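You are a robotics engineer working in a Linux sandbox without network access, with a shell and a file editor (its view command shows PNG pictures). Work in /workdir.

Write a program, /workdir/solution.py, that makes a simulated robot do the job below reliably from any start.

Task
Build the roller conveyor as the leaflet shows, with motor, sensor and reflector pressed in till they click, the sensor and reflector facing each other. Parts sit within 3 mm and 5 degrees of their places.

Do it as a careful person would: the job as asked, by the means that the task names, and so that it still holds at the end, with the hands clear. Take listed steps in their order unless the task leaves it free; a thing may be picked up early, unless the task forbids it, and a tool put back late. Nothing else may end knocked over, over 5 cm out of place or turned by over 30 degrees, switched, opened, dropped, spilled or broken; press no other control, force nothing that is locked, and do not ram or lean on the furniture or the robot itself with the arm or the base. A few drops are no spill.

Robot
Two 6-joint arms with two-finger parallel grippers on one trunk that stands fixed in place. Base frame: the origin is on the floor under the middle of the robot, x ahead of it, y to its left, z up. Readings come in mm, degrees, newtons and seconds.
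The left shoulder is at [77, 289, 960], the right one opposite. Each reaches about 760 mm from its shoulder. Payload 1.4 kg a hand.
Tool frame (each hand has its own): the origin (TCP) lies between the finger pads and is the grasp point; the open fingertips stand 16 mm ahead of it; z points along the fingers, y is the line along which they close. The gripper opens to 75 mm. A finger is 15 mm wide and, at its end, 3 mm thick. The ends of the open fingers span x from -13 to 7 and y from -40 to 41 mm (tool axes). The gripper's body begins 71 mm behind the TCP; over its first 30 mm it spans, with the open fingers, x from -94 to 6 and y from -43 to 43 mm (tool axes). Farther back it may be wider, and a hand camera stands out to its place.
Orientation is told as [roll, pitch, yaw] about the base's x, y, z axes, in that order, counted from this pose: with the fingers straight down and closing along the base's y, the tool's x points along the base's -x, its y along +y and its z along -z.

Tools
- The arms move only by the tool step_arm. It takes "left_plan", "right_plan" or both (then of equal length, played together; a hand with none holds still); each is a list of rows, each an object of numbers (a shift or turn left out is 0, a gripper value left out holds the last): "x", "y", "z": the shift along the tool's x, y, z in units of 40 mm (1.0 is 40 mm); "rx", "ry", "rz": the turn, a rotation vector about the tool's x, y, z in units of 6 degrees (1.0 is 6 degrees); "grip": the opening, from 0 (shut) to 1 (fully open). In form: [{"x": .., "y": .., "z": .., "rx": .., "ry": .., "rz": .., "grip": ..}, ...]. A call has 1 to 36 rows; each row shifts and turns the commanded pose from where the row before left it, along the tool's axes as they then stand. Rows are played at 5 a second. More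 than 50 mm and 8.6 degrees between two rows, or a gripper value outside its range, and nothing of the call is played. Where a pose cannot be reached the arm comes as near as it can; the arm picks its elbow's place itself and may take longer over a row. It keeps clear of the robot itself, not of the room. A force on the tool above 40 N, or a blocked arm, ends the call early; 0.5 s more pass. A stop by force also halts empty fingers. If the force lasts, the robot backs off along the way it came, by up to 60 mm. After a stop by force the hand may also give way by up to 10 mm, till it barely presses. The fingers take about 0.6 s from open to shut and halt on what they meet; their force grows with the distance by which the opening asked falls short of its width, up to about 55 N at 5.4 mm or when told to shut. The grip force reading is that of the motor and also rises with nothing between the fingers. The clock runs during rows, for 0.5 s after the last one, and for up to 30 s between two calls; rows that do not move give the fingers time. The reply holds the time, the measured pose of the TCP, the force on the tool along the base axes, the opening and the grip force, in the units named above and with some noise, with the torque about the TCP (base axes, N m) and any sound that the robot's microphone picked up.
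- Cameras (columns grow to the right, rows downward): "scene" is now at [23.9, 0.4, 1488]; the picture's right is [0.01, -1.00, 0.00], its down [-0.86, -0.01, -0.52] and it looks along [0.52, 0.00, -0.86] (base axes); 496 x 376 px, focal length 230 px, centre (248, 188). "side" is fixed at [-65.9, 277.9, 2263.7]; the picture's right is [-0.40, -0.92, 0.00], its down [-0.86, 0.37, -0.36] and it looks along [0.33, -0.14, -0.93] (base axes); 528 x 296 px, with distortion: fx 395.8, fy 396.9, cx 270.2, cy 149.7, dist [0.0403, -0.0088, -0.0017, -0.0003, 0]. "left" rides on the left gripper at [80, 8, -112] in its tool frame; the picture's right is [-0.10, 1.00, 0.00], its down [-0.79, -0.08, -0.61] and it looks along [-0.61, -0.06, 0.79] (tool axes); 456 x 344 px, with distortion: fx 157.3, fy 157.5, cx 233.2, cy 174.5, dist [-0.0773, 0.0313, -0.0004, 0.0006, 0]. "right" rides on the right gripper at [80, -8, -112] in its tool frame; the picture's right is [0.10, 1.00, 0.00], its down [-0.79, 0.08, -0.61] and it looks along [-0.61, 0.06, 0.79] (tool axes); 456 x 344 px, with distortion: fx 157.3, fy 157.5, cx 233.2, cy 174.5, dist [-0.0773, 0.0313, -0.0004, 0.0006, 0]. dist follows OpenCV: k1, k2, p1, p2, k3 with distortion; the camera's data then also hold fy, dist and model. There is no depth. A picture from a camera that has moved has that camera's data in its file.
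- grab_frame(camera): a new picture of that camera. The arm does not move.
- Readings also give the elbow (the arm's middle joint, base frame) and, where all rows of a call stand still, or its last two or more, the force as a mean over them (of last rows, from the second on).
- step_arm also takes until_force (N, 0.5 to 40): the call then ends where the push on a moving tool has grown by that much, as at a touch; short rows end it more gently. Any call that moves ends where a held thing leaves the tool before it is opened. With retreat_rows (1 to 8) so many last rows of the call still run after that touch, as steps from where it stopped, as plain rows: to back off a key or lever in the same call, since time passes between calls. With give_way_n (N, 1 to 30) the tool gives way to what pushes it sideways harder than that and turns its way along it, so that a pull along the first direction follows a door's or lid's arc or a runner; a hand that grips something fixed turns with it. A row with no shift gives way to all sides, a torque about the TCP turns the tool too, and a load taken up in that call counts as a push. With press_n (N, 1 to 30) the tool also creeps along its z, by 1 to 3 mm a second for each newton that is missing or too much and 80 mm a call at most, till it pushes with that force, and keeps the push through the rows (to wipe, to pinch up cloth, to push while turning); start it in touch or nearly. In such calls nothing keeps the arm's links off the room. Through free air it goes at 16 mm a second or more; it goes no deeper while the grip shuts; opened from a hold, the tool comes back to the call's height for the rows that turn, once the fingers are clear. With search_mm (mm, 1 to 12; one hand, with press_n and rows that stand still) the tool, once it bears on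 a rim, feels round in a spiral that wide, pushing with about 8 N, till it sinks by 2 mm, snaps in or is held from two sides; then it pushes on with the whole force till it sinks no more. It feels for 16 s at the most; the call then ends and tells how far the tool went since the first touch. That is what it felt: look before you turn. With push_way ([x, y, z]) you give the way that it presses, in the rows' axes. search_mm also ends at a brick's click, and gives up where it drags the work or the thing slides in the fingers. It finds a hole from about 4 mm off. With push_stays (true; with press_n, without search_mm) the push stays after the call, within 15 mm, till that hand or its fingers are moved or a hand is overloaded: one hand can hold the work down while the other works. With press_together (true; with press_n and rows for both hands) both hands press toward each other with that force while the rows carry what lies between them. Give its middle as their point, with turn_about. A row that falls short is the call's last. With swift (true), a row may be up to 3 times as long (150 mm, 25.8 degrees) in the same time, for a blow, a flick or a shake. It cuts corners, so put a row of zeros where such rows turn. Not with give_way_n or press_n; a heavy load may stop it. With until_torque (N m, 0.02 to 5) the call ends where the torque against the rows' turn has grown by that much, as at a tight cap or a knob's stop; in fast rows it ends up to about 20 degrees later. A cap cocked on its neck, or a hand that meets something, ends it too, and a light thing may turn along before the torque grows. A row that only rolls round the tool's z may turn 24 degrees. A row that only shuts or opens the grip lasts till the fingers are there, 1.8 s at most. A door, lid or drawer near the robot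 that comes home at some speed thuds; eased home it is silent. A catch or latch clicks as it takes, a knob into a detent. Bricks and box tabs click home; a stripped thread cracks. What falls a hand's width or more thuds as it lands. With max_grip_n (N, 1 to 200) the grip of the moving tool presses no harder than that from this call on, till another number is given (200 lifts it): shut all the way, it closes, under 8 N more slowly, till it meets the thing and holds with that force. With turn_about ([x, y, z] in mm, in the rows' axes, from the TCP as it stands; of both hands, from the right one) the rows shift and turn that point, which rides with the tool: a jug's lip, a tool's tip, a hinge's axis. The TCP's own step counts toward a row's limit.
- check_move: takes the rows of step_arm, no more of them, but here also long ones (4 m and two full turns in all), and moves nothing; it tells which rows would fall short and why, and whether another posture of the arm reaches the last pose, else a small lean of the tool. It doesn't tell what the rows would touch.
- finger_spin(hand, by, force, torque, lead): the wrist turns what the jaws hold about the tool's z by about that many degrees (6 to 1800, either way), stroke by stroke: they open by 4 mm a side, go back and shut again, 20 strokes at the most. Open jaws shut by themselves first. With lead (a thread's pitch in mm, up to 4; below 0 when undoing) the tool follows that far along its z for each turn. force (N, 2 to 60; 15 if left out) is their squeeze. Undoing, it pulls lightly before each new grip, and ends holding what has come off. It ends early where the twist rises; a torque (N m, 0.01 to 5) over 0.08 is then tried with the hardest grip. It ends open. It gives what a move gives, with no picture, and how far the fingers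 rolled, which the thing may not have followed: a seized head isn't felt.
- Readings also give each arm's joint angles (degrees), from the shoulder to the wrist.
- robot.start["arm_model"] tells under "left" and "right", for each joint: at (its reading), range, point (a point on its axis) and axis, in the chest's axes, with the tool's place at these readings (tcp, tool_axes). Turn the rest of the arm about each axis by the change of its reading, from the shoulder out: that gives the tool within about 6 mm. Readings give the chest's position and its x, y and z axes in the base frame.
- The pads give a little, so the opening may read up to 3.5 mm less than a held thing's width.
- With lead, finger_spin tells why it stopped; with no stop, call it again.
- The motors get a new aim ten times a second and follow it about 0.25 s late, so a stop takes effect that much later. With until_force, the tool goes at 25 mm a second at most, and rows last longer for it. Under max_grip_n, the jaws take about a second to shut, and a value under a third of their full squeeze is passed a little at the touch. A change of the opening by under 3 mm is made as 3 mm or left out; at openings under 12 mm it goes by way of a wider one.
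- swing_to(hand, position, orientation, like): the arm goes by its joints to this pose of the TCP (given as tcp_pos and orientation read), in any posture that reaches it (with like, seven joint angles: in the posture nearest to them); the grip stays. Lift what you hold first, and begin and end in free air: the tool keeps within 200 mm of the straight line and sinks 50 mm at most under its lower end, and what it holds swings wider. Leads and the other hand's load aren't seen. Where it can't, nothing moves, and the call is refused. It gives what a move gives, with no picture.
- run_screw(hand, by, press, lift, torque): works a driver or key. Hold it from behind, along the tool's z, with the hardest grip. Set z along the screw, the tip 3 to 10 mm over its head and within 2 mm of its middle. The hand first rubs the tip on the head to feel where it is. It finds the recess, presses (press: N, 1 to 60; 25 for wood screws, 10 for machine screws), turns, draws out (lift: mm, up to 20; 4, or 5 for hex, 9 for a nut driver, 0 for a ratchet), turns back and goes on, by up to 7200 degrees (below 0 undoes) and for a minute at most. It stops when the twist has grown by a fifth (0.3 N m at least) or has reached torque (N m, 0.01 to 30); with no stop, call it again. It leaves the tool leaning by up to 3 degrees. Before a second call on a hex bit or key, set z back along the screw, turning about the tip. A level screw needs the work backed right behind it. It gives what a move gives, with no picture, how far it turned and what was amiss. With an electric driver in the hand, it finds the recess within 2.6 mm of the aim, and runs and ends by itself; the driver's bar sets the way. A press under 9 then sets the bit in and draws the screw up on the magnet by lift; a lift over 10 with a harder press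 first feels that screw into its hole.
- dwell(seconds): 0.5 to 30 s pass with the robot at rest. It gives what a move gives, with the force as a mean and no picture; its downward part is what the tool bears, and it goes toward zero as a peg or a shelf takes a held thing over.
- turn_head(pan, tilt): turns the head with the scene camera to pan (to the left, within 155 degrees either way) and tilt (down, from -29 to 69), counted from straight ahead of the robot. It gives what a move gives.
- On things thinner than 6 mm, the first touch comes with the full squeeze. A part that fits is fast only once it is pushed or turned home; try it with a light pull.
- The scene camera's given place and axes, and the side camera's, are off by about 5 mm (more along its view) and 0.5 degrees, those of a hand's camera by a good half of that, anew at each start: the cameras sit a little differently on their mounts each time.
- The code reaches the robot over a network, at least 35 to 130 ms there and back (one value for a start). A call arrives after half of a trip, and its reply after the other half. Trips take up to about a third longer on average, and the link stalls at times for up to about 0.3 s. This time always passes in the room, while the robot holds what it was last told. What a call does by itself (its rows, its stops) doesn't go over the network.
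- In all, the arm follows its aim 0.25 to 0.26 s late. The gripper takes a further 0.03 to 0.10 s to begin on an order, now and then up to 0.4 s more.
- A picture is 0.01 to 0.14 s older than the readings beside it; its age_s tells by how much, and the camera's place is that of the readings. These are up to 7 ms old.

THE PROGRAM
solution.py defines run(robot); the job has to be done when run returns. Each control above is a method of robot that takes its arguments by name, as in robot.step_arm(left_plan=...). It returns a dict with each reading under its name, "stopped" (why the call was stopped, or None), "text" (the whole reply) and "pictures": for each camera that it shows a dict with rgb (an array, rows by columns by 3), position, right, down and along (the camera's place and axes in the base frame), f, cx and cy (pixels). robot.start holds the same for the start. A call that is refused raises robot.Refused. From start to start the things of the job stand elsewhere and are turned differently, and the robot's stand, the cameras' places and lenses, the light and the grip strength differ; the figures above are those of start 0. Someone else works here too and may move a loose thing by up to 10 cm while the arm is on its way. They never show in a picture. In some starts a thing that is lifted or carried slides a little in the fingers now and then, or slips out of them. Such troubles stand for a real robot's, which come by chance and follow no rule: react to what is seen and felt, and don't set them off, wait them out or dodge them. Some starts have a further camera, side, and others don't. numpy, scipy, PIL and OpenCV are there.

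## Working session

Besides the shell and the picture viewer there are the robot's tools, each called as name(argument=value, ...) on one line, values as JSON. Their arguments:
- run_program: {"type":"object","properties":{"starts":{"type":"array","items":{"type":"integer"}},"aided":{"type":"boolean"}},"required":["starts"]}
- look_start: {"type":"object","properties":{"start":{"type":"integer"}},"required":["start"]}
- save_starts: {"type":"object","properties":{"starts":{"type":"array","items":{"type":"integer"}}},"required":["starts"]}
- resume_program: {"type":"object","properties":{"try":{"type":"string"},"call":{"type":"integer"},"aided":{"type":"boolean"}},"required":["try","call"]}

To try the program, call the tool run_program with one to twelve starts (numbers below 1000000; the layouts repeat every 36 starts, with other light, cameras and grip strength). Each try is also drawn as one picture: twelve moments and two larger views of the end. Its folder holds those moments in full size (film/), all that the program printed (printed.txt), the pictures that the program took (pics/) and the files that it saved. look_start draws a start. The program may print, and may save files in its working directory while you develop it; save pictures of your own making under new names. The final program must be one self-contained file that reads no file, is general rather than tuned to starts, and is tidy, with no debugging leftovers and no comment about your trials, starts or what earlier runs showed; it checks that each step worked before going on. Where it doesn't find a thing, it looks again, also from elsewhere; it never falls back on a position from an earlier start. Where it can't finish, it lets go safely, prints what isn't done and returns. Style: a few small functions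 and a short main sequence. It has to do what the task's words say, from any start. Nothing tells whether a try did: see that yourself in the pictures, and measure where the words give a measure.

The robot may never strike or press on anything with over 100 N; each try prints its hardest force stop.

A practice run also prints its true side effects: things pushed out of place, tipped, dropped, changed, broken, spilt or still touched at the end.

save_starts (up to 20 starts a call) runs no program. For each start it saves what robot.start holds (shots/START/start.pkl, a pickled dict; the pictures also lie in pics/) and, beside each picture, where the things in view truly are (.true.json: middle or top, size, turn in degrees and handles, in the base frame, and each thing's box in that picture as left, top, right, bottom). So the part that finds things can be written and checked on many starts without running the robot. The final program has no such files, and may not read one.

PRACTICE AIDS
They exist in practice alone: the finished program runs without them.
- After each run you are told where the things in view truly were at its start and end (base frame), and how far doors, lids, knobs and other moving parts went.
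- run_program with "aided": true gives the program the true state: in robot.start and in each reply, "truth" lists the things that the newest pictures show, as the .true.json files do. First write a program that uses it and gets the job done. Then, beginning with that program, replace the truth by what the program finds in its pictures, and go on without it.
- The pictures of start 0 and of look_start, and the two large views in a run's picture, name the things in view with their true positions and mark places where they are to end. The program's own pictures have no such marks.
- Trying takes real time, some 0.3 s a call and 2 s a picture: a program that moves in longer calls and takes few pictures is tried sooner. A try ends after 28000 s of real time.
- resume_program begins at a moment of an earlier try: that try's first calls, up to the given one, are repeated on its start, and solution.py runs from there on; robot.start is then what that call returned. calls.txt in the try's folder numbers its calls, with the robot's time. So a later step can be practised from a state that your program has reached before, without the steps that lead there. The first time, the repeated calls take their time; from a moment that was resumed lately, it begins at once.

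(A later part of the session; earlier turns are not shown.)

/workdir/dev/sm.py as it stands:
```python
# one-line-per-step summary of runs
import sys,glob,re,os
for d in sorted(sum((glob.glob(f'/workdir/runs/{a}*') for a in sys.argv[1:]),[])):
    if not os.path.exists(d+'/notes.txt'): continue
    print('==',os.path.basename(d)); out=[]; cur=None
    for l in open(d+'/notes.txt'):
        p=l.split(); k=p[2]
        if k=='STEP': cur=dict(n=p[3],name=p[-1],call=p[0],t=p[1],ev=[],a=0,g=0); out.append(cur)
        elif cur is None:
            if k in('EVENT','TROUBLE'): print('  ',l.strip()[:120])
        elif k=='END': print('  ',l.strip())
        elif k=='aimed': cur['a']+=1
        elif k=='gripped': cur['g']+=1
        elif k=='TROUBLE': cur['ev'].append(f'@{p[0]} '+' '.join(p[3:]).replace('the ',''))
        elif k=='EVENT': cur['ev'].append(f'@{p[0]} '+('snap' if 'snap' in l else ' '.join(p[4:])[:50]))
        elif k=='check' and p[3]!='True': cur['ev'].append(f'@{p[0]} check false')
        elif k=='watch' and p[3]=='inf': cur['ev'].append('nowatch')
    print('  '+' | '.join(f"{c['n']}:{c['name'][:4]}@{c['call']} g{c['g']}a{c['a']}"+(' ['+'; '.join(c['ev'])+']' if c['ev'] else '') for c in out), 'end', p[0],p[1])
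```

View /workdir/view/a.png

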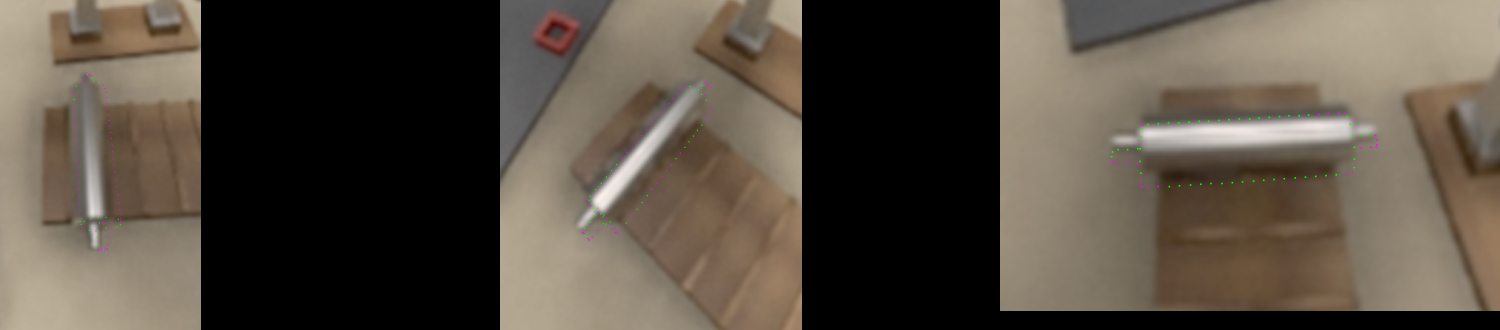

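```bash
cd /workdir/runs; awk '$1>=381 && $1<=447' 032_start39/notes.txt | grep -vE "nudge|refresh|twins|fallen|room|follow" | cut -c1-150 | head -30; echo; awk '$1>=403 && $1<=450' 032_start36/notes.txt | grep -vE "nudge|refresh|twins|fallen|room|follow" | cut -c1-150 | head -20; cd ../dev; python pic.py 3 1.1 $(grep " close 0 " ../runs/032_start39/notes.txt | awk '$1>381 {print "032s39:"$1}' | uniq | head -3) $(grep " close 0 " ../runs/032_start36/notes.txt | awk '$1>403 {print "032s36:"$1}' | uniq | head -3); sed -n '/^def grasps/,/^FRAME/p' ../src/p3_shapes.py | head -120
```

```text
381 701s seek drive roller 0.97 ([469.0, 54.0, 762.0], -2.0, 53) [-0.0 -0.0 1.0] off [-0.3 0.0 3.0]
383 711s take drive roller 5.91 left 26 56.00
387 720s close 30 0.66 77.53 [-0.3 0.5 0.6 -0.3 0.0 0.2]
387 720s close 30 0.65 143.74 [-0.1 0.0 -0.3 -0.3 0.0 -0.1]
389 722s close 0 0.62 85.49 [0.0 0.5 0.3 -0.5 0.1 -0.0]
389 722s close 0 0.64 228.90 [0.1 0.0 -0.4 -0.5 0.1 -0.2]
390 729s gripped 28.90 22 [-4.4 -0.9 0.7 -1.4 -0.2 5.0]
392 736s gripped 28.50 22 [-4.1 -1.5 0.7 -1.5 -0.3 5.3]
395 744s gripped 28.50 22 [-4.8 -3.5 -2.2 -2.0 -0.0 5.4]
397 747s TROUBLE the drive roller is not in the fingers as it should be
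409 772s take drive roller 7.46 left 45 56.00
413 783s close 30 0.68 74.47 [0.2 0.2 0.7 -0.2 0.0 0.2]
413 783s close 30 0.65 142.21 [0.2 -0.1 0.1 -0.3 0.0 -0.0]
415 785s close 0 0.64 81.24 [0.5 1.2 1.4 -0.4 -0.0 0.6]
415 785s close 0 0.62 223.72 [0.3 0.3 0.7 -0.3 -0.0 0.3]
416 791s gripped 29.20 22 [-3.4 -2.2 -0.0 -1.5 0.3 4.7]
418 798s gripped 29.60 22 [-3.8 -3.1 1.3 -1.9 0.5 4.9]
421 806s gripped 29.20 22 [-3.9 -3.3 -0.9 -1.9 0.5 5.6]
423 809s TROUBLE the drive roller is not in the fingers as it should be
435 836s take drive roller 3.68 left 46 42.00
444 853s close 30 0.76 66.39 [2.9 0.2 -1.0 0.2 0.0 -0.6]
444 853s close 30 0.55 129.66 [1.5 0.3 -0.3 -0.0 -0.0 -0.3]
445 856s TROUBLE something is in the way to the drive roller

403 864s seek drive roller 1.01 ([471.0, -19.0, 762.0], 174.0, 11) [-0.0 -0.0 1.0] off [0.1 -2.5 -0.9]
406 874s take drive roller 8.54 left 175 52.00
411 885s close 30 0.66 66.72 [0.8 -1.7 1.0 0.0 0.0 0.3]
411 885s close 30 0.59 129.40 [0.4 -0.1 1.4 0.0 0.0 0.1]
413 887s close 0 0.52 70.43 [-0.7 0.2 -1.4 0.1 -0.0 -0.4]
413 887s close 0 0.53 199.43 [-0.2 -0.1 -1.0 -0.0 0.0 -0.3]
414 893s gripped 26.50 22 [-4.6 -0.6 -1.7 0.1 0.9 2.3]
416 900s gripped 26.50 22 [-4.3 -2.3 0.4 -0.1 0.8 2.4]
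419 909s gripped 26.70 22 [-4.7 -2.7 1.0 -0.1 1.0 3.0]
421 912s TROUBLE the drive roller is not in the fingers as it should be
433 938s take drive roller 6.55 left 54 52.00
437 948s close 30 0.45 77.74 [2.3 2.4 -0.5 -0.1 -0.0 0.9]
437 948s close 30 0.37 150.65 [1.7 0.6 -1.7 -0.2 0.1 0.7]
439 950s close 0 0.40 78.12 [0.6 0.8 0.6 -0.1 -0.0 -0.2]
439 950s close 0 0.41 224.83 [0.5 -0.5 -0.4 -0.2 0.1 0.6]
440 956s gripped 29.40 22 [-1.9 -2.9 -0.3 -0.7 1.0 4.8]
442 963s gripped 29.20 22 [-2.2 -2.6 -0.4 -0.6 1.0 4.9]
445 972s gripped 29.20 22 [-2.6 -2.6 -2.2 -0.5 1.3 5.1]
447 974s TROUBLE the drive roller is not in the fingers as it should be
def grasps(width, points, pitches, spins=(0, 180), facing=np.eye(4)):
    """Tool poses on a part, with the pads' middle at these (x, z), each with its width and its cost."""
    return [(facing @ shift(x, 0, z) @ turn('z', spin) @ turn('y', pitch) @ DOWN @ shift(z=-PAD), width,
             extra + (min(abs(pitch), 45) / 30) ** 2)
            for x, z, extra in points for spin in spins for pitch in pitches]


def sideways(width, height, points, sides=(-90, 90)):
    """Grasps on the top and the bottom of a part that has fallen on its side."""
    return [g for side in sides for g in grasps(width, points, PITCHES, facing=shift(z=height) @ turn('x', side))]


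def give(leans, skews=(0,), lean_cost=1.0):
    """Leans and skews of the hand which a part follows as the fingers shut, cheapest first, with their cost."""
    return sorted([(lean, skew, lean_cost * (lean / 12) ** 2 + (skew / 12) ** 2 + bool(lean or skew))
                   for lean in leans for skew in skews], key=lambda option: option[2])


def tipped(degrees, half_width):
    """A part's pose on one of its long bottom edges, from which it falls flat, and the cost of that."""
    edge = shift(y=-np.sign(degrees) * half_width)
    return edge @ turn('x', degrees) @ inv(edge), (degrees / 15) ** 2


def lying(axis, *angles):
    """Poses of a post that has fallen over and lies on its collar."""
    return [shift(z=12) @ turn(axis, angle) @ shift(z=-12) for angle in angles]


class Kind:
    """What all things of one sort share. Parts lie along their x; posts face along it."""

    def __init__(self, name, shape, bulk, grips=(), slack=give([0]), rests=(np.eye(4),), tips=(), half_turn=False):
        self.name, self.shape, self.slack, self.rests, self.half_turn = name, shape, slack, rests, half_turn
        self.tips = [(np.eye(4), 0), *tips]
        self.twins = [np.eye(4)] + [turn('z', 180)] * (not half_turn)      # turns after which it looks much the same
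        self.falls = []                          # further poses in which it may lie after a fall
        self.marking = ()                        # the light and the dark colour that tell these apart
        self.bulk = np.array(bulk, float)        # rounded boxes: middle, half size, radius
        self.balls = np.c_[shape.points[::4], np.zeros(len(shape.points[::4]))]
        self.grips, self.widths, self.costs = [np.array(v) for v in zip(*grips)] or [None] * 3


MOUNT_POSE = shift(z=820)
PAD = 8.0                                        # the pads' middle lies this far ahead of the TCP
SLOTS = [-80, -40, 0, 40, 80]
PITCHES = [-50, -42, -34, -26, -18, -9, 0, 12, 24, 34]
ALL_ROUND = range(-180, 180, 9)
LEANS, SKEWS = [0, -10, 10, -20, 20, -30, 30], [0, -15, 15, -30, 30]
STEEP_PITCHES = [-66, -58] + PITCHES + [44]
SHAFT_GRASPS = [(tool @ shift(z=-4), width, cost) for tool, width, cost in
                grasps(14, [(0, 55, 1)], STEEP_PITCHES[:4] + [-130, -110, -90, -76, 76, 90, 110, 130], (0, 90, 180, 270))]
POST_BULK = [(0, 0, 37, 7, 7, 37, 0), (0, 0, 12, 12, 12, 2, 0)]

BED = Kind('bed', bed_shape(), [(0, 0, -15, 140, 105, 15, 0), (40, 88, 6, 10.5, 10.5, 6, 0),
                                (40, -88, 6, 10.5, 10.5, 6, 0), (-80, 0, 2, 17.6, 23.7, 2.6, 0)]
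           + [(x, y, 6, 0, 0, 6, 2.5) for x in (-80, 80) for y in (-61, 61)],
           [g for y in (-88, 88) for g in grasps(21, [(0, 12, 0)], PITCHES[:4], (0, 90, 180, 270), shift(40, y))],
           rests=[shift(z=11.3)])
LEAFLET = Kind('leaflet', leaflet_shape(), [(100 + z / 4, 0, z + 13, 100 - z / 4, 212, 14, 0) for z in range(0, 260, 27)])
MOUNT = Kind('mount', Shape([box('black', 160, 430, (0, 70))], step=60), [(0, 0, 35, 165, 430, 38, 0)])
CRADLE = Kind('cradle', Shape([box('wood', 115, 35, (0, 9))], step=7), [(0, 0, 6, 115, 35, 6.5, 0)], half_turn=True)
STAND = Kind('stand', Shape([box('wood', 60, 25, (0, 8))]), [(0, 0, 4, 60, 25, 4, 0), (0, 0, 9, 44, 12, 9, 0)],
             half_turn=True)
FRAME = Kind('side frame', frame_shape(),
```

View /workdir/view/a.png

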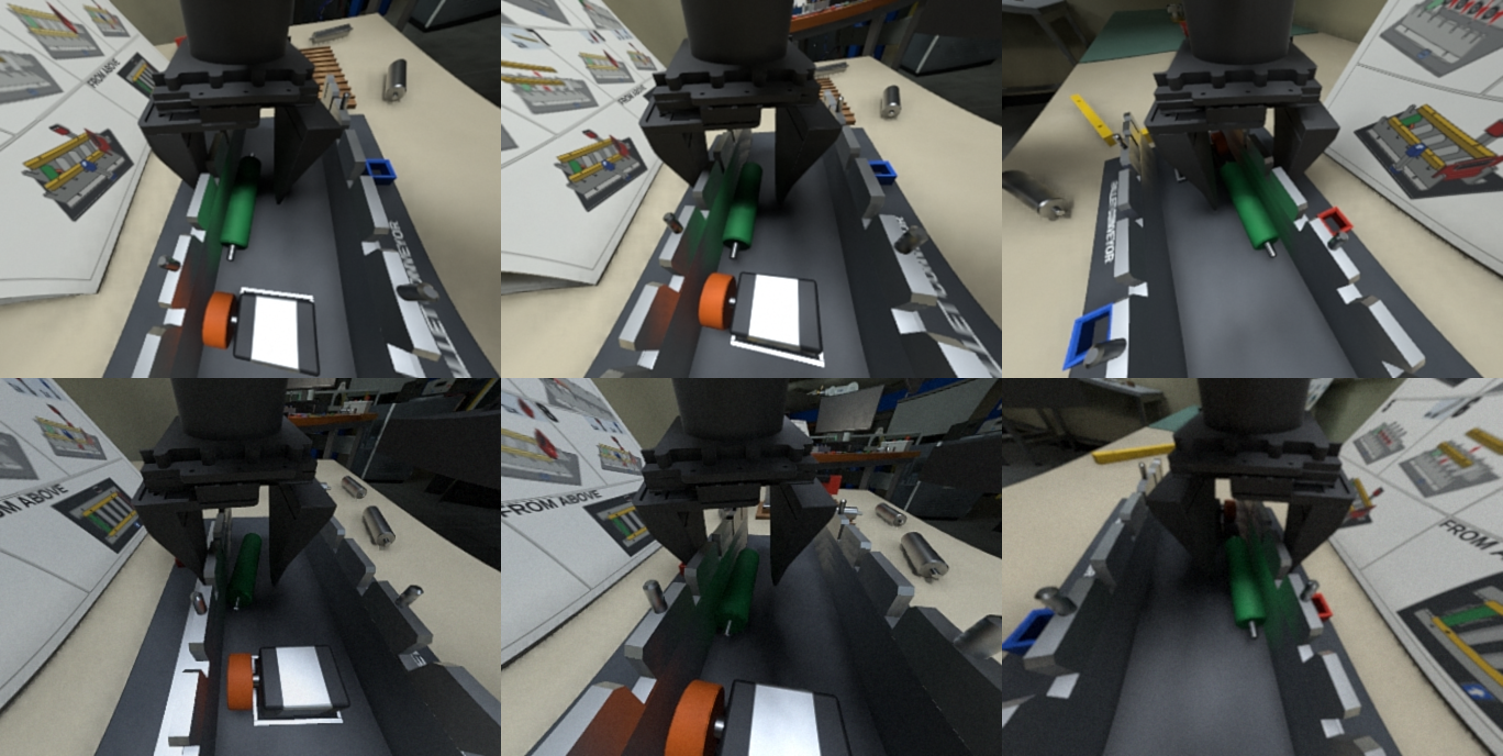

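```bash
cd /workdir/dev; python sm.py 032 | grep -v END | sed -e 's/ g1a[12] |/ |/g; s/\[@[0-9]* snap\]//g' | cut -c1-330; awk '$1>=520 && $1<=590' ../runs/032_start46/notes.txt | grep -vE "nudge|refresh|twins|fallen|room|follow| view |watch| load " | cut -c1-150 | head -50
```

```text
== 032_start36
  0:moto@66 g6a1 [@165 [heard: thud]; @165 forced drop; @265 snap] | 1:fram@269 | 2:fram@325 | 3:roll@370 g14a4 [@389 forced drop; @421 drive roller is not in fingers as it should be; @447 drive roller is not in fingers as it should be; @463 drive roller is not where it was; @504 drive roller is not in fingers as it should be; @
== 032_start37
  0:moto@65 g3a1  | 1:fram@189 g2a2 [@205 forced drop] | 2:fram@273 | 3:roll@340 g1a5 | 4:roll@457 g3a2 [@474 forced drop; @632 [stopped in row 25 (right hand): the held thing le; @632 right arm was held up] end 699 1425s
== 032_start38
  0:moto@65 g2a1  | 1:fram@165 g1a4 [@174 side frame is not where it was] | 2:fram@262 g3a1 [@302 forced drop; @322 side frame is not where it was] | 3:roll@389 g1a3 | 4:roll@470 g2a3 [@488 forced drop] end 602 1139s
== 032_start39
  0:moto@67 g3a1 [@135 forced drop; @198 snap] | 1:fram@202 | 2:fram@272 g2a1 [@279 side frame is not where it was] | 3:roll@349 g22a0 [@367 forced drop; @397 drive roller is not in fingers as it should be; @423 drive roller is not in fingers as it should be; @445 something is in way to drive roller; @472 drive roller is not in 
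== 032_start41
  0:moto@68 g7a1 [@153 motor is not in fingers as it should be; @237 snap] | 1:fram@241 | 2:fram@297 g6a1 [@316 forced drop; @355 side frame is not in fingers as it should be; @375 side frame is not where it was; @391 [stopped in row 3 (left hand): the held thing left; @391 left arm was held up; @402 side frame does not show in 
== 032_start46
  0:moto@70 g3a1  | 1:fram@182 g7a4 [@198 forced drop; @227 [stopped in row 7 (left hand): the held thing left; @227 left arm was held up; @266 side frame is not in fingers as it should be] | 2:fram@376 g5a1 [@403 side frame is not in fingers as it should be; @425 [stopped in row 6 (left hand): the held thing left; @425 left arm
== 032_start48
  0:moto@65 g3a1 [@169 motor is not where it was; @189 forced drop; @239 snap] | 1:fram@243 | 2:fram@297 | 3:roll@343 g2a2 [@362 forced drop] | 4:roll@424 g1a5 end 545 1015s
== 032_start52
  0:moto@68 g2a1  | 1:fram@165 g4a40 [@171 side frame is not where it was; @194 forced drop; @382 [stopped in row 7 (left hand): the arm was blocked; @382 left arm was held up; @560 side frame does not go in; @593 side frame is not where it was; @752 side frame does not go in; @925 side frame does not go in; @1134 side frame doe
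== 032_start53
  0:moto@68 g14a0 [@122 [stopped in row 7 (right hand): the held thing lef; @122 right arm was held up; @266 not found: steel roller; @398 not found: steel roller; @523 not found: steel roller; @660 not found: steel roller; @722 motor is not in fingers as it should be; @755 motor is not in fingers as it should be; @783 motor is 
== 032_start55
  0:moto@72 g4a1  | 1:fram@216 g15a0 [@228 [stopped in row 7 (left hand): the held thing left; @228 left arm was held up; @302 forced drop; @325 side frame is not where it was; @335 side frame is not where it was; @348 side frame is not where it was; @374 side frame is not in fingers as it should be; @401 side frame is not in fi
== 032_start64
  0:moto@66 g3a1  | 1:fram@184 g1a0 [@203 forced drop; @332 not found: side frame; @448 not found: side frame; @555 not found: side frame; @672 not found: side frame; @778 not found: side frame; @887 not found: side frame; @997 not found: side frame; @1116 not found: side frame] end 1116 3017s
== 032_start66
  0:moto@68 g7a1 [@207 forced drop; @230 motor is not where it was; @280 motor lies another way round; @320 snap] | 1:fram@324 | 2:fram@375 | 3:roll@419 g2a2 [@440 forced drop] | 4:roll@507 g1a1 end 561 1100s
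521 1144s bed [4.5 -10.0 30.4 0.1 -7.4 -2.7] true [-80.8 5.4 76.7] err [-0.3 -0.7 0.3]
523 1146s bed [4.5 -10.6 30.7 -0.1 -7.4 -2.7] true [-80.8 5.4 77.7] err [0.1 -0.7 -0.2]
525 1147s bed [4.6 -10.8 31.0 -0.1 -7.4 -2.7] true [-80.8 5.4 77.7] err [0.2 -0.6 0.1]
527 1149s bed [4.7 -11.3 31.2 -0.2 -7.5 -2.1] true [-79.9 5.6 78.7] err [-0.4 -0.6 -0.5]
527 1149s aimed [0.6 1.4 5.0 1.1 -0.2 -0.5] [0.1 0.3 1.0] 5
528 1151s dipped 30.30 [0.2 -6.2 20.0 0.1 -6.4 -1.7]
529 1152s leant [-3.0 -7.1 20.2 -0.0 -7.3 -2.4]
530 1155s leant [1.6 -7.9 19.7 -0.3 -1.2 -0.3]
532 1157s bed [3.9 -9.1 21.8 -0.4 -1.2 -0.3] true [-78.7 4.7 68.7] err [-0.3 -0.6 -0.1]
534 1165s bed [4.7 -7.6 21.1 -0.3 -1.2 -1.1] true [-79.9 5.6 67.7] err [-0.3 -0.6 -0.3]
534 1165s rubbed 24.30 [4.7 -7.6 21.1 -0.3 -1.2 -1.1]
537 1168s bed [4.3 -15.7 42.3 -0.3 -0.9 -1.1] true [-79.7 4.6 89.7] err [-0.1 -0.1 0.4]
537 1168s both [4.2 -15.6 42.4 -0.3 -1.2 -1.0] true [-79.7 4.6 89.7] err [-0.1 -0.0 0.5]
537 1168s easiest [inf 0.0]
539 1177s bed [-6.4 -9.3 36.2 -1.7 -8.0 -3.0] true [-83.1 -6.1 82.7] err [-0.4 0.0 -0.5]
539 1177s both [-6.5 -9.4 36.2 -1.7 -8.3 -2.8] true [-83.1 -6.1 82.7] err [-0.4 0.1 -0.5]
541 1180s bed [6.5 -14.8 36.7 -0.3 -8.7 -3.3] true [-78.0 6.9 84.7] err [-0.5 0.1 -0.2]
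543 1181s bed [4.6 -13.4 36.8 0.1 -8.3 -3.1] true [-79.9 5.6 83.7] err [-0.0 -0.5 0.5]
545 1182s bed [5.9 -13.8 36.9 0.0 -8.6 -3.1] true [-79.0 6.7 84.7] err [-0.5 -0.3 -0.3]
545 1182s aimed [-0.1 0.1 -1.2 -0.3 -0.2 0.1] [0.1 0.3 1.0] 4
546 1184s dipped 30.30 [0.7 -7.0 21.0 0.5 -6.9 -2.4]
547 1186s leant [-2.2 -7.2 22.4 0.2 -7.5 -2.7]
548 1189s leant [2.6 -9.2 21.0 -0.2 -1.3 -0.4]
550 1190s bed [4.3 -10.3 22.2 -0.1 -1.1 -0.5] true [-77.7 4.9 69.7] err [-0.1 -0.1 -0.3]
552 1198s bed [7.1 -7.2 21.6 0.4 -1.4 -1.5] true [-80.2 7.6 67.7] err [-0.3 0.1 0.1]
552 1198s rubbed 24.30 [7.1 -7.2 21.6 0.4 -1.4 -1.5]
555 1202s bed [5.5 -15.8 44.7 0.5 -0.9 -1.3] true [-80.0 6.6 92.7] err [-0.4 -0.6 -0.3]
555 1202s both [5.6 -15.8 44.7 0.4 -0.5 -1.4] true [-80.0 6.6 92.7] err [-0.3 -0.6 -0.3]
555 1202s easiest [inf 0.0]
557 1211s bed [-24.2 -4.7 35.3 -1.5 -8.2 -2.8] true [-87.5 -23.0 79.7] err [-0.1 -0.8 0.0]
559 1214s bed [8.6 -16.5 43.3 -0.2 -8.7 -3.1] true [-79.3 8.7 91.7] err [0.1 0.3 -0.4]
561 1216s bed [6.4 -12.9 34.8 0.1 -7.8 -2.8] true [-80.0 6.6 81.7] err [0.3 0.2 0.4]
561 1216s aimed [0.1 -0.2 1.2 0.5 -0.4 0.0] [0.1 0.3 1.0] 3
562 1218s dipped 30.30 [1.6 -7.1 21.8 0.5 -6.4 -2.2]
563 1220s leant [-3.3 -7.7 20.2 0.0 -7.5 -2.7]
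564 1222s leant [2.7 -9.2 21.3 -0.7 -1.2 -0.5]
566 1224s bed [3.9 -10.5 21.7 -0.7 -1.1 -0.6] true [-77.7 4.9 68.7] err [0.3 -0.7 0.3]
568 1232s bed [6.6 -7.1 21.1 -0.2 -1.3 -1.7] true [-80.2 7.6 67.7] err [-0.2 -0.5 -0.4]
568 1232s rubbed 24.30 [6.6 -7.1 21.1 -0.2 -1.3 -1.7]
571 1236s bed [7.3 -18.9 47.6 -0.4 -1.9 -2.1] true [-78.2 7.9 96.7] err [-0.2 -0.1 -0.5]
571 1236s both [7.4 -18.9 47.5 -0.4 -2.4 -2.1] true [-78.2 7.9 96.7] err [-0.1 -0.1 -0.6]
571 1236s easiest [inf 0.0]
573 1244s bed [7.3 -12.3 33.3 -0.1 -8.0 -3.2] true [-79.2 7.7 80.7] err [-0.5 0.0 -0.2]
573 1244s both [7.0 -12.2 33.6 -0.0 -6.1 -3.2] true [-79.2 7.7 80.7] err [-0.7 -0.1 0.1]
575 1246s bed [3.7 -11.7 33.5 0.1 -5.6 -2.6] true [-79.7 4.6 80.7] err [-0.6 -0.2 -0.2]
577 1247s bed [6.8 -13.9 37.2 -0.1 -6.2 -2.8] true [-79.2 7.7 84.7] err [-0.3 -0.3 0.0]
577 1247s aimed [-0.1 -0.5 -1.5 2.1 -0.5 0.6] [0.1 0.3 1.0] 3
578 1249s dipped 30.30 [0.5 -5.5 18.0 0.5 -4.0 -2.0]
579 1251s leant [-3.1 -7.1 19.4 0.0 -7.2 -2.5]
580 1254s leant [1.3 -7.9 19.3 -0.0 -1.0 -0.3]
```

```bash
cd /workdir/dev; for s in 36 37 38 39 46 48 66; do echo "== $s"; grep -E " (dipped|leant|bed|rubbed) " ../runs/032_start$s/notes.txt | awk '/dipped 30.3/ {printf "%s d %s %s %s %s |", $1,$5,$6,$7,$9; next} /leant/ {printf " %s %s %s %s |", $4,$5,$6,$8; l=1; next} l && / bed / {print " => ",$4,$5,$6,$8; l=0}'; done; sed -n 1,174p ../src/p2_arm.py | sed -n '/^class Drive/,$p'; sed -n '/^def roller_shape/,/^def /p' ../src/p3_shapes.py
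```

```text
== 36
692 d [2.9 -8.8 25.2 -7.5 | [-2.5 -7.6 21.1 -7.5 | [2.0 -8.6 19.9 -1.4 | =>  [2.4 -8.7 20.2 -1.4
718 d [2.8 -8.4 23.8 -7.3 | [-2.8 -8.1 20.5 -7.6 | [-1.2 -6.2 14.7 -0.6 | =>  [-1.1 -6.4 15.1 -0.7
784 d [2.7 13.4 24.6 -6.2 | [-3.1 10.8 19.7 -6.9 | [-2.3 8.7 14.2 -0.4 | =>  [-2.2 9.3 14.9 -0.7
== 37
374 d [1.6 -6.7 21.9 -7.3 | [-3.2 -5.8 19.2 -7.4 | [-2.6 -6.1 15.2 0.0 | =>  [-1.5 -8.6 15.3 0.2
415 d [1.5 -6.7 22.7 -7.0 | [-2.4 -9.3 23.8 -7.4 | [0.9 -11.1 19.2 -1.1 | =>  [2.3 -13.5 20.1 -1.3
432 d [2.8 -9.3 28.2 -7.5 | [-2.5 -10.2 24.3 -7.7 | [-1.6 -9.8 19.6 -0.3 | =>  [-0.6 -10.9 17.9 -0.3
674 d [-1.1 10.5 20.0 5.9 | [3.4 9.3 19.2 6.5 | [2.5 7.5 12.9 0.1 | =>  [1.8 10.3 13.7 0.3
== 38
423 d [3.5 11.3 21.4 -6.8 | [-1.3 11.4 18.2 -6.7 | [2.4 14.0 16.5 -1.1 | =>  [3.0 15.3 18.3 -1.1
441 d [-4.3 11.5 21.8 7.1 | [3.5 12.9 20.3 6.7 | [2.1 8.7 13.8 0.7 | =>  [0.8 7.0 12.1 0.9
540 d [3.8 7.6 25.1 -7.8 | [-1.4 8.6 22.3 -7.8 | [3.0 10.6 20.3 -1.3 | =>  [2.9 10.5 20.6 -1.4
560 d [4.9 10.1 28.4 -8.1 | [-2.5 6.5 23.0 -7.5 | [-2.1 4.6 17.1 -0.4 | =>  [-2.4 3.8 16.6 -0.4
== 39
== 46
528 d [0.2 -6.2 20.0 -6.4 | [-3.0 -7.1 20.2 -7.3 | [1.6 -7.9 19.7 -1.2 | =>  [3.9 -9.1 21.8 -1.2
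546 d [0.7 -7.0 21.0 -6.9 | [-2.2 -7.2 22.4 -7.5 | [2.6 -9.2 21.0 -1.3 | =>  [4.3 -10.3 22.2 -1.1
562 d [1.6 -7.1 21.8 -6.4 | [-3.3 -7.7 20.2 -7.5 | [2.7 -9.2 21.3 -1.2 | =>  [3.9 -10.5 21.7 -1.1
578 d [0.5 -5.5 18.0 -4.0 | [-3.1 -7.1 19.4 -7.2 | [1.3 -7.9 19.3 -1.0 | =>  [3.5 -8.7 21.2 -0.9
612 d [-0.1 -5.4 18.3 -6.0 | [-4.0 -6.5 18.8 -7.3 | [-3.7 -6.0 13.4 0.1 | =>  [-2.2 -7.0 14.9 0.2
654 d [4.4 -7.9 21.9 -6.8 | [-2.2 -7.6 21.3 -7.5 | =>  [-0.6 -5.9 47.0 0.1
701 d [-3.1 -0.3 23.9 7.2 | [2.9 -3.7 23.1 8.1 | [2.2 -0.8 14.6 0.6 | =>  [2.4 -1.8 14.9 0.7
732 d [6.6 -0.3 23.8 -8.7 | [-2.5 -4.6 22.3 -7.7 | [-1.6 -3.4 17.2 -0.6 | =>  [-2.1 -3.5 17.0 -0.7
763 d [-2.8 -1.2 23.5 6.8 | [3.1 -4.2 22.8 7.7 | [2.7 -1.3 14.9 0.4 | =>  [1.8 -1.4 15.0 0.7
794 d [5.7 -0.5 23.8 -10.0 | [-2.2 -4.9 22.7 -7.7 | [-0.8 -1.9 17.4 -0.5 | =>  [-0.6 -2.5 17.0 -0.7
832 d [-2.7 3.2 25.3 7.8 | [2.5 0.5 23.5 8.0 | [3.3 2.5 15.3 0.1 | =>  [2.5 1.6 15.2 0.5
945 d [1.1 -3.4 23.7 -7.1 | [-2.8 -3.6 22.0 -7.8 | [2.7 -5.2 21.7 -1.4 | =>  [4.0 -5.8 22.3 -1.5
975 d [-3.1 -2.7 17.2 9.2 | [1.9 -4.3 19.9 8.1 | [-0.5 -1.5 11.1 0.7 | =>  [0.8 -1.4 10.9 0.7
== 48
402 d [1.6 1.5 22.6 -6.6 | [-2.4 -0.2 21.8 -8.0 | [-2.7 -1.4 16.2 -0.2 | =>  [-1.4 -2.5 16.7 -0.4
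450 d [5.6 7.3 22.6 -7.6 | [-1.8 7.8 19.9 -7.9 | [-0.4 4.1 13.1 -0.5 | =>  [-0.6 4.1 13.3 -0.5
495 d [-3.3 8.4 24.3 6.4 | [2.5 7.4 23.4 7.7 | [-4.2 8.8 22.1 1.7 | =>  [-4.2 8.3 22.8 1.7
518 d [6.6 8.3 24.8 -8.0 | [-2.6 7.7 22.8 -7.6 | [-1.1 4.8 15.9 -0.2 | =>  [-0.5 4.2 15.3 -0.2
== 66
481 d [-6.2 -4.1 24.2 8.3 | [2.3 -4.1 22.4 8.2 | [2.8 -2.6 17.7 0.3 | =>  [1.9 -2.4 18.7 0.5
536 d [2.3 10.8 21.2 -6.0 | [-2.0 8.9 17.5 -6.7 | [-0.9 4.7 11.4 -0.4 | =>  [-0.4 4.8 10.9 -0.6
class Drive:
    """Moves one arm's joints, as they are read. Friction makes each joint trail its aim by a band."""

    def __init__(self, robot, side):
        self.robot, self.side = robot, side
        self.model = Chain(robot.start, side)
        self.q = self.reading = self.aim = self.model.joints(robot.start[side + '_joint angles'])
        self.read(robot.start)
        self.bias = np.zeros(6)      # the middle of the band, from the reading
        self.clicked = False
        self.lost = False            # after a stop the aim is known only roughly

    def read(self, reply):
        roll, pitch, yaw = reply[self.side + '_orientation']
        T = shift(*reply[self.side + '_tcp_pos']) @ turn('z', yaw) @ turn('y', pitch) @ turn('x', roll) @ DOWN
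        rough, fine = self.model.joints(reply[self.side + '_joint angles']), self.model.solve(T)
        self.accept(fine if np.abs(fine - rough).max() < 0.3 else rough)
        self.width = reply[self.side + '_grip_width']

    def accept(self, reading):
        self.reading, self.q = reading, np.clip(self.q, reading - PLAY, reading + PLAY)

    @property
    def band(self):
        reach = norm(self.model.frames(self.q)[3, :2, 3] - self.model.base[:2])
        return np.array([0.47, np.interp(reach, (270, 490), (0.95, 1.5)), 0.7, 0.62, 0.6, 0.5])

    def grip(self, opening):
        self.play([self.aim] * 2, opening)

    def relax(self):
        """Stop pushing."""
        self.play(np.linspace(self.aim, self.q + self.bias, 3)[1:])

    def bend(self, force, point):
        """How far the joints' springs bend when a point that rides with the tool pushes with this force."""
        return np.degrees(self.model.levers(self.q, apply(self.model.pose(self.q), point[None])[0])[:, :3] @ force / STIFFNESS)

    def push(self, *bends):
        """Press on what the tool touches, by aiming each joint beyond its place."""
        aims = self.q + self.bias + bends + np.clip(3 * np.array(bends), -self.band, self.band)
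        self.play([*np.linspace(self.aim, aims[0], 5)[1:], *aims, aims[-1]])

    def swing(self, q):
        """Go to these joints through free air; afterwards the aim is known exactly."""
        T = self.model.pose(q) @ DOWN
        angles = np.degrees([np.arctan2(T[2, 1], T[2, 2]), -np.arcsin(T[2, 0]), np.arctan2(T[1, 0], T[0, 0])])
        like = np.insert(q * self.model.sign + Chain.REFERENCE, 2, 0).tolist()
        with contextlib.suppress(self.robot.Refused):
            self.read(self.robot.swing_to(hand=self.side, position=T[:3, 3].tolist(), orientation=angles.tolist(), like=like))
            self.aim, self.bias, self.lost = q, np.zeros(6), False

    def play(self, aims, opening=None):
        """Send the aim through these joint vectors, one row each or more where a step is too long."""
        rows, last = [], self.aim
        for aim in np.clip(aims, self.model.low + 1, self.model.high - 1):
            poses = self.model.pose(np.linspace(last, aim, 9))
            mm, degrees = 8 * np.max([gap(A, B) for A, B in zip(poses, poses[1:])], 0)
            count = int(max(mm / 45, degrees / 8, np.abs(aim - last).max() / 9)) + 1
            rows += list(np.linspace(last, aim, count + 1)[1:])
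            last = aim
        for first in range(0, len(rows), 36):
            part = np.array([self.aim] + rows[first:first + 36])
            poses = self.model.pose(part)
            steps = [untwist(T) / np.repeat([40, np.radians(6)], 3) for T in inv(poses[:-1]) @ poses[1:]]
            plan = [dict(zip(('x', 'y', 'z', 'rx', 'ry', 'rz'), s.tolist())) for s in steps]
            if opening is not None:
                plan[0]['grip'] = float(opening) / 75
            reply = self.robot.step_arm(**{self.side + '_plan': plan})
            self.read(reply)
            self.aim = part[-1]
            self.clicked |= bool(re.search('heard:.*(snap|click)', reply['text']))
            trace(self, part, reply)  #dbg
            if reply['stopped']:
                self.aim, self.bias, self.lost = self.reading, np.zeros(6), True
            elif 'out of reach' in reply['text']:
                self.lost = True
                self.swing(self.q + max(0, -62 - self.q[2]) * np.array([0, -0.5, 1, -0.5, 0, 0]))
            if reply['stopped'] or 'out of reach' in reply['text']:
                raise Trouble(f'the {self.side} arm was held up')

    def follow(self, path, opening=None, bend=None):
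        """Lead the joints along a path, each aim ahead of its joint by the band. In free air, learn where that lies."""
        band, before, last, lead, aims = self.band, self.q, self.q, np.zeros(6), []
        for q in path:
            goes = np.abs(q - last) > [0.03, 0.04, 0.04, 0.06, 0.06, 0.08]
            lead, last = np.where(goes, np.sign(q - last) * band, lead), np.where(goes, q, last)
            aims.append(last + lead + self.bias + (0 if bend is None else bend))
        self.play(aims + aims[-1:], opening)
        if bend is None:
            ahead = self.aim - self.q
            went = ((self.q - before) * lead > 0) & (np.abs(self.q - before) > 0.1) & (np.abs(lead) >= band)
            self.bias = np.clip(self.bias + 0.4 * went * (ahead - lead - self.bias), ahead - 1.4 * band, ahead + 1.4 * band)
def roller_shape(colour):
    return Shape([rod(colour, 0, 0, 11, -40.5, 40.5, axis=0, count=16)]
                 + [rod('steel', 0, 0, 2.5, *span, axis=0) for span in ((-52, -40.5), (40.5, 52))], step=4)


def motor_shape():
```

```bash
cd /workdir; sed -n 1,215p src/p6_hand.py
```

```text
# ---------------------------------------------------------------- an arm with its camera

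def finger_edges(opening):
    """Points on the fingers' outlines, in the tool's frame."""
    rows = []
    for a, b, count in (((4.9, 2.9, 16), (5.3, 7.7, -11.3), 6), ((5.3, 7.7, -11.3), (5.4, 22.9, -48), 10),
                        ((-12.2, -0.14, 8.8), (-49, 1.9, -32), 12)):
        for side in (1, -1):
            ends = (np.array([a, b]) + [0, opening / 2, 0]) * [1, side, 1]
            step = (ends[1] - ends[0]) / count
            rows += [np.r_[ends[0] + (k + 0.5) * step, step / norm(step), norm(step), 1] for k in range(count)]
    rows = np.array(rows)
    return Edges(rows[:, :3], rows[:, 3:6], rows[:, 6], rows[:, 7])


SHOULDER, WRIST = np.eye(6)[[1, 5]]
SCATTER = np.array([0.08, 0.15, 0.18, 0.14, 0.08, 0.08])     # degrees by which a joint misses a small move


class Arm(Drive):
    """An arm whose readings are corrected by what its camera has seen. Poses and joints here are the true ones."""

    def __init__(self, robot, side):
        super().__init__(robot, side)
        self.chain = Chain(robot.start, side)
        self.mount = inv(self.model.pose(self.reading)) @ camera_pose(robot.start['pictures'][side])
        self.errors = np.zeros(24)    # joint offsets, their sag under the arm's weight, camera's and base's misplacement
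        self.table = None            # the table's colour to this camera
        self.load = None             # the thing in the hand
        self.grasp = None            # which of its grasps that is
        self.hold = None             # its pose in the tool's frame
        self.partner = None          # the other arm

    def true_joints(self, q, errors=None):
        errors = self.errors if errors is None else errors
        weight = self.model.levers(q, (self.model.pose(q) @ shift(-40, 0, -90))[..., :3, 3])[..., 2]
        return q + errors[:6] + errors[6:12] * weight / 400

    def camera(self, q, errors=None):
        errors = self.errors if errors is None else errors
        base = self.model.place @ twist(errors[18:]) @ inv(self.model.place)
        return base @ self.model.pose(self.true_joints(q, errors)) @ twist(errors[12:18]) @ self.mount

    def as_read(self, joints):
        q = joints - self.errors[:6]
        return q + joints - self.true_joints(q)

    @property
    def joints(self):
        return self.true_joints(self.q)

    @property
    def pose(self):
        return self.chain.pose(self.joints)

    @property
    def held(self):
        return self.pose @ self.hold

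    def balls(self, postures):
        return arm_balls(self.chain, np.array(postures), np.full(len(postures), self.width + 2))

    def room(self, postures, opening, things):
        """The least gap to the things in each posture."""
        openings = np.full(len(postures), opening)
        return np.minimum(clearance(arm_balls(self.chain, postures, openings), things),
                          np.maximum(off_mount(self, postures, openings) - 3, 0.5))

    def body(self, postures, margin=0):
        """The room that this arm takes up in some postures, as a thing for the other arm to keep clear of."""
        upper = moved(self.chain.frames(postures[0])[1], np.array([(0, 0, z, 55.0) for z in (90, 180, 264)]))
        balls = np.r_[upper, self.balls(postures)[:, np.r_[:BULKY, BULKY:115:4]].reshape(-1, 4)]
        return Thing(Bulk(np.c_[balls[:, :3], 0 * balls[:, :3], balls[:, 3] + margin]), np.eye(4))

    def look(self):
        """A view from the hand's camera, with both hands masked out."""
        view = View(self.robot.grab_frame(camera=self.side)['pictures'][self.side])
        q = self.model.solve(view.pose @ inv(self.mount))
        self.accept(q if np.abs(q - self.reading).max() < 3 else self.reading)
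        view.q, view.opening, view.pose = self.q, self.width, self.camera(self.q)
        for side in (1, -1):
            finger = [(x, side * (self.width / 2 + y), z) for z, back, thick in [(16, -6, 3)] + FINGER[3:] + [(-58, -94, 26)]
                      for x in (back, 5.5) for y in (0, thick)]
            view.outline(apply(self.pose, np.array(finger)), view.mask, grow=1)
        view.outline(apply(self.pose, box('black', (-94, 8), 46, (-101, -55)).corners), view.mask)
        view.cover(self.partner.balls([self.partner.joints])[0])
        return view

    def joints_for(self, poses):
        joints = self.chain.solve(np.array(poses))
        if np.isnan(joints).any():
            raise Trouble(f'the {self.side} arm does not reach')
        return joints

    def glide(self, poses, bend=None):
        """Move the tool through these poses."""
        self.follow(self.as_read(np.array(paced([self.joints, *self.joints_for(poses)], 3))), bend=bend)

    def pressing(self, force):
        """The bend of the joints that makes the held part push with this force."""
        return self.bend(np.array(force, float), self.hold[:3, 3])

    def miss(self, goal, point):
        """The twist, about a point, that is still wanting to a pose."""
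        return untwist(shift(*-point) @ goal @ inv(self.pose) @ shift(*point))

    def nudge(self, goal, point, within, arms, way=(0, 0, 1)):
        """Move the tool towards a pose, as judged at a point, with those joints that are worth their scatter.

        Turns count with the arms as levers; a miss along the way on which the tool will come down counts little.
        Return False if it is near enough already."""
        scale = np.diag([1, 1, 0.5 if way[2] == 1 else 0.2, *arms])
        scale[:2, 2] = -np.divide(way[:2], way[2])
        levers, miss = scale @ self.chain.levers(self.joints, point).T * np.pi / 180, scale @ self.miss(goal, point)
        if norm(miss) < within:
            return False
        options = []
        for used in np.array(list(itertools.product((0, 1), repeat=6))[1:]):
            step = np.linalg.lstsq(levers * used, miss, rcond=None)[0]
            options.append((norm(levers @ step - miss) ** 2 + norm(levers * used * SCATTER) ** 2, step))
        self.follow(paced([self.q, self.q + min(options, key=lambda option: option[0])[1]], 3))
        note('nudge', miss[:3], miss[3:], list(min(options, key=lambda option: option[0])[1]))  #dbg
        return True

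    def settle(self, goal, within, arms=(20, 20, 20)):
        for round_ in range(5):
            self.nudge(goal, goal[:3, 3], within * max(1, round_ - 1), arms)

    def rub(self, force):
        """Press the held part down while a growing sideways force circles round, so that it finds its way in."""
        angles, sizes = np.arange(30) * 0.63, np.r_[np.linspace(1, 2.6, 27), 1.5, 0.5, 0]
        self.push(*[self.pressing((size * np.cos(a), size * np.sin(a), -force)) + WRIST * size * np.sin(1.5 * a) / 3
                    for a, size in zip(angles, sizes)])

    def dip(self, depth, point):
        """Lower a point on the tool by the shoulder alone. The other joints stay stuck, so the way is exact."""
        angle = np.degrees(-depth / self.chain.levers(self.joints, point)[1, 2])
        self.follow(np.linspace(self.q, self.q + SHOULDER * angle, 5)[1:], bend=0)

    def over(self, tool, height):
        """The pose at a height over a tool pose, drawn in if need be."""
        return self.chain.pose(self.raised(self.joints_for(tool), tool[2, 3] + height)[-1]) if height > 0 else shift(z=height) @ tool

    def rise(self, height, opening=None):
        path = self.raised(self.joints, self.pose[2, 3] + height)
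        self.follow(self.as_read(np.array(paced(path, 3))), opening)
        if self.lost:
            self.swing(self.q)

    def raised(self, joints, height):
        """Postures that lift the tool straight up to a height, drawn in as far as the arm's length asks."""
        T, path = self.chain.pose(joints), [joints]
        inward = self.chain.base[:2] - T[:2, 3]
        pulls = np.outer(np.arange(0, 200, 3), inward / norm(inward)).T
        for rise in np.linspace(0, height - T[2, 3], max(0, int(np.ceil((height - T[2, 3]) / 35))) + 1)[1:]:
            options = self.chain.solve(shift(*pulls, rise) @ T)
            path += list(np.clip(options[options[:, 2] > min(joints[2] + rise / 10, -54)][:1], self.chain.low + 4, self.chain.high - 4))
        return path

    def tucked(self, joints):
        T = shift(*self.chain.base[:2], 0) @ turn('z', joints[0]) @ flat(340, 0, TABLE + 250, joints[5] * -1) @ DOWN
        return self.chain.solve(T)

    def route(self, goal, things):
        """The lowest way to these joints on which the arm and its load keep clear of all things."""
        options = [(height, ()) for height in (0, 90, 140, 190, 250)] + [(250, tucks) for tucks in ((0,), (1,), (0, 1))]
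        best, partner = (-np.inf, None), self.partner.body([self.partner.joints], 15)
        for height, tucks in options:
            up, down = self.raised(self.joints, TABLE + height), self.raised(goal, TABLE + height)[::-1]
            corners = [up[-1]] + [self.tucked((self.joints, goal)[i]) for i in tucks] + [down[0]]
            across = np.concatenate([np.linspace(a, b, int(np.abs(b - a).max() / 1.5) + 2)
                                     for a, b in zip(corners, corners[1:])])
            room = np.minimum(self.room(across, self.width + 2, things),
                              clearance(self.balls([*up, *across[::2], *down]), [partner], 0).min())
            if self.load:
                room = np.minimum(room, clearance(moved(self.chain.pose(across) @ self.hold, self.load.kind.balls), things))
            if room.min() > best[0]:
                best = room.min(), paced(up, 5) + paced(corners) + paced(down, 5)
            if room.min() > 35:
                break
        if best[0] < 0:
            raise Trouble(f'no clear way for the {self.side} arm')
        return best[1]

    def travel(self, pose, things, opening=None):
        self.bias = self.bias * (0.2 if gap(self.pose, pose)[0] > 200 else 1)
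        self.follow(self.as_read(np.array(self.route(self.joints_for(pose), things))), opening)
        if self.lost or not self.load and self.room([self.joints], self.width, things) > 30:
            self.swing(self.q)

    def rest_pose(self):
        side = np.sign(self.chain.base[1])
        return flat(200, 560 * side, 980, 60 * side) @ DOWN


def viewpoint(arm, points, distance, things, screens, swivel=0, slant=20, safety=25, across=None):
    """A clear and easy tool pose from which the camera sees some points past the screens, and its cost.

    The view is to come from a side (swivel), or else to cross another line of sight."""
    target = points.mean(0)
    heading = np.degrees(np.arctan2(*(target - arm.chain.base)[1::-1]))
    yaw, pitch, aim, scale = (v.ravel() for v in np.meshgrid(range(-90, 91, 15), range(-56, 33, 8), (2, 12, 22), (1, 1.2, 1.5, 1.9)))
    eye = shift(*arm.mount[:3, 3]) @ turn('y', -aim) @ shift(z=distance * scale)
    poses = shift(*target) @ turn('z', heading + yaw) @ turn('y', pitch) @ DOWN @ shift(*-eye[:, :3, 3].T)
    eyes = (poses @ arm.mount)[:, :3, 3]
    if across is None:
        cost = ((aim - pitch - slant) / 15) ** 2 + ((yaw - swivel) / 35) ** 2 + 10 * (scale - 1)
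    else:
        cost = ((aim - pitch - slant) / 25) ** 2 + 12 * ((eyes - target) @ across / (distance * scale)) ** 2 + 5 * (scale - 1)
    cost += ((aim - 14) / 15) ** 2 + strain(arm.chain, arm.chain.solve(poses))
    best = np.inf, 0
    for some in np.split(np.argsort(cost), range(200, len(cost), 200)):
        if cost[some[0]] < best[0]:
            total = cost[some] + effort(arm, poses[some], 75, things, safety) + 12 * screened(eyes[some], points, screens)
            best = min(best, (total.min(), some[total.argmin()]))
```

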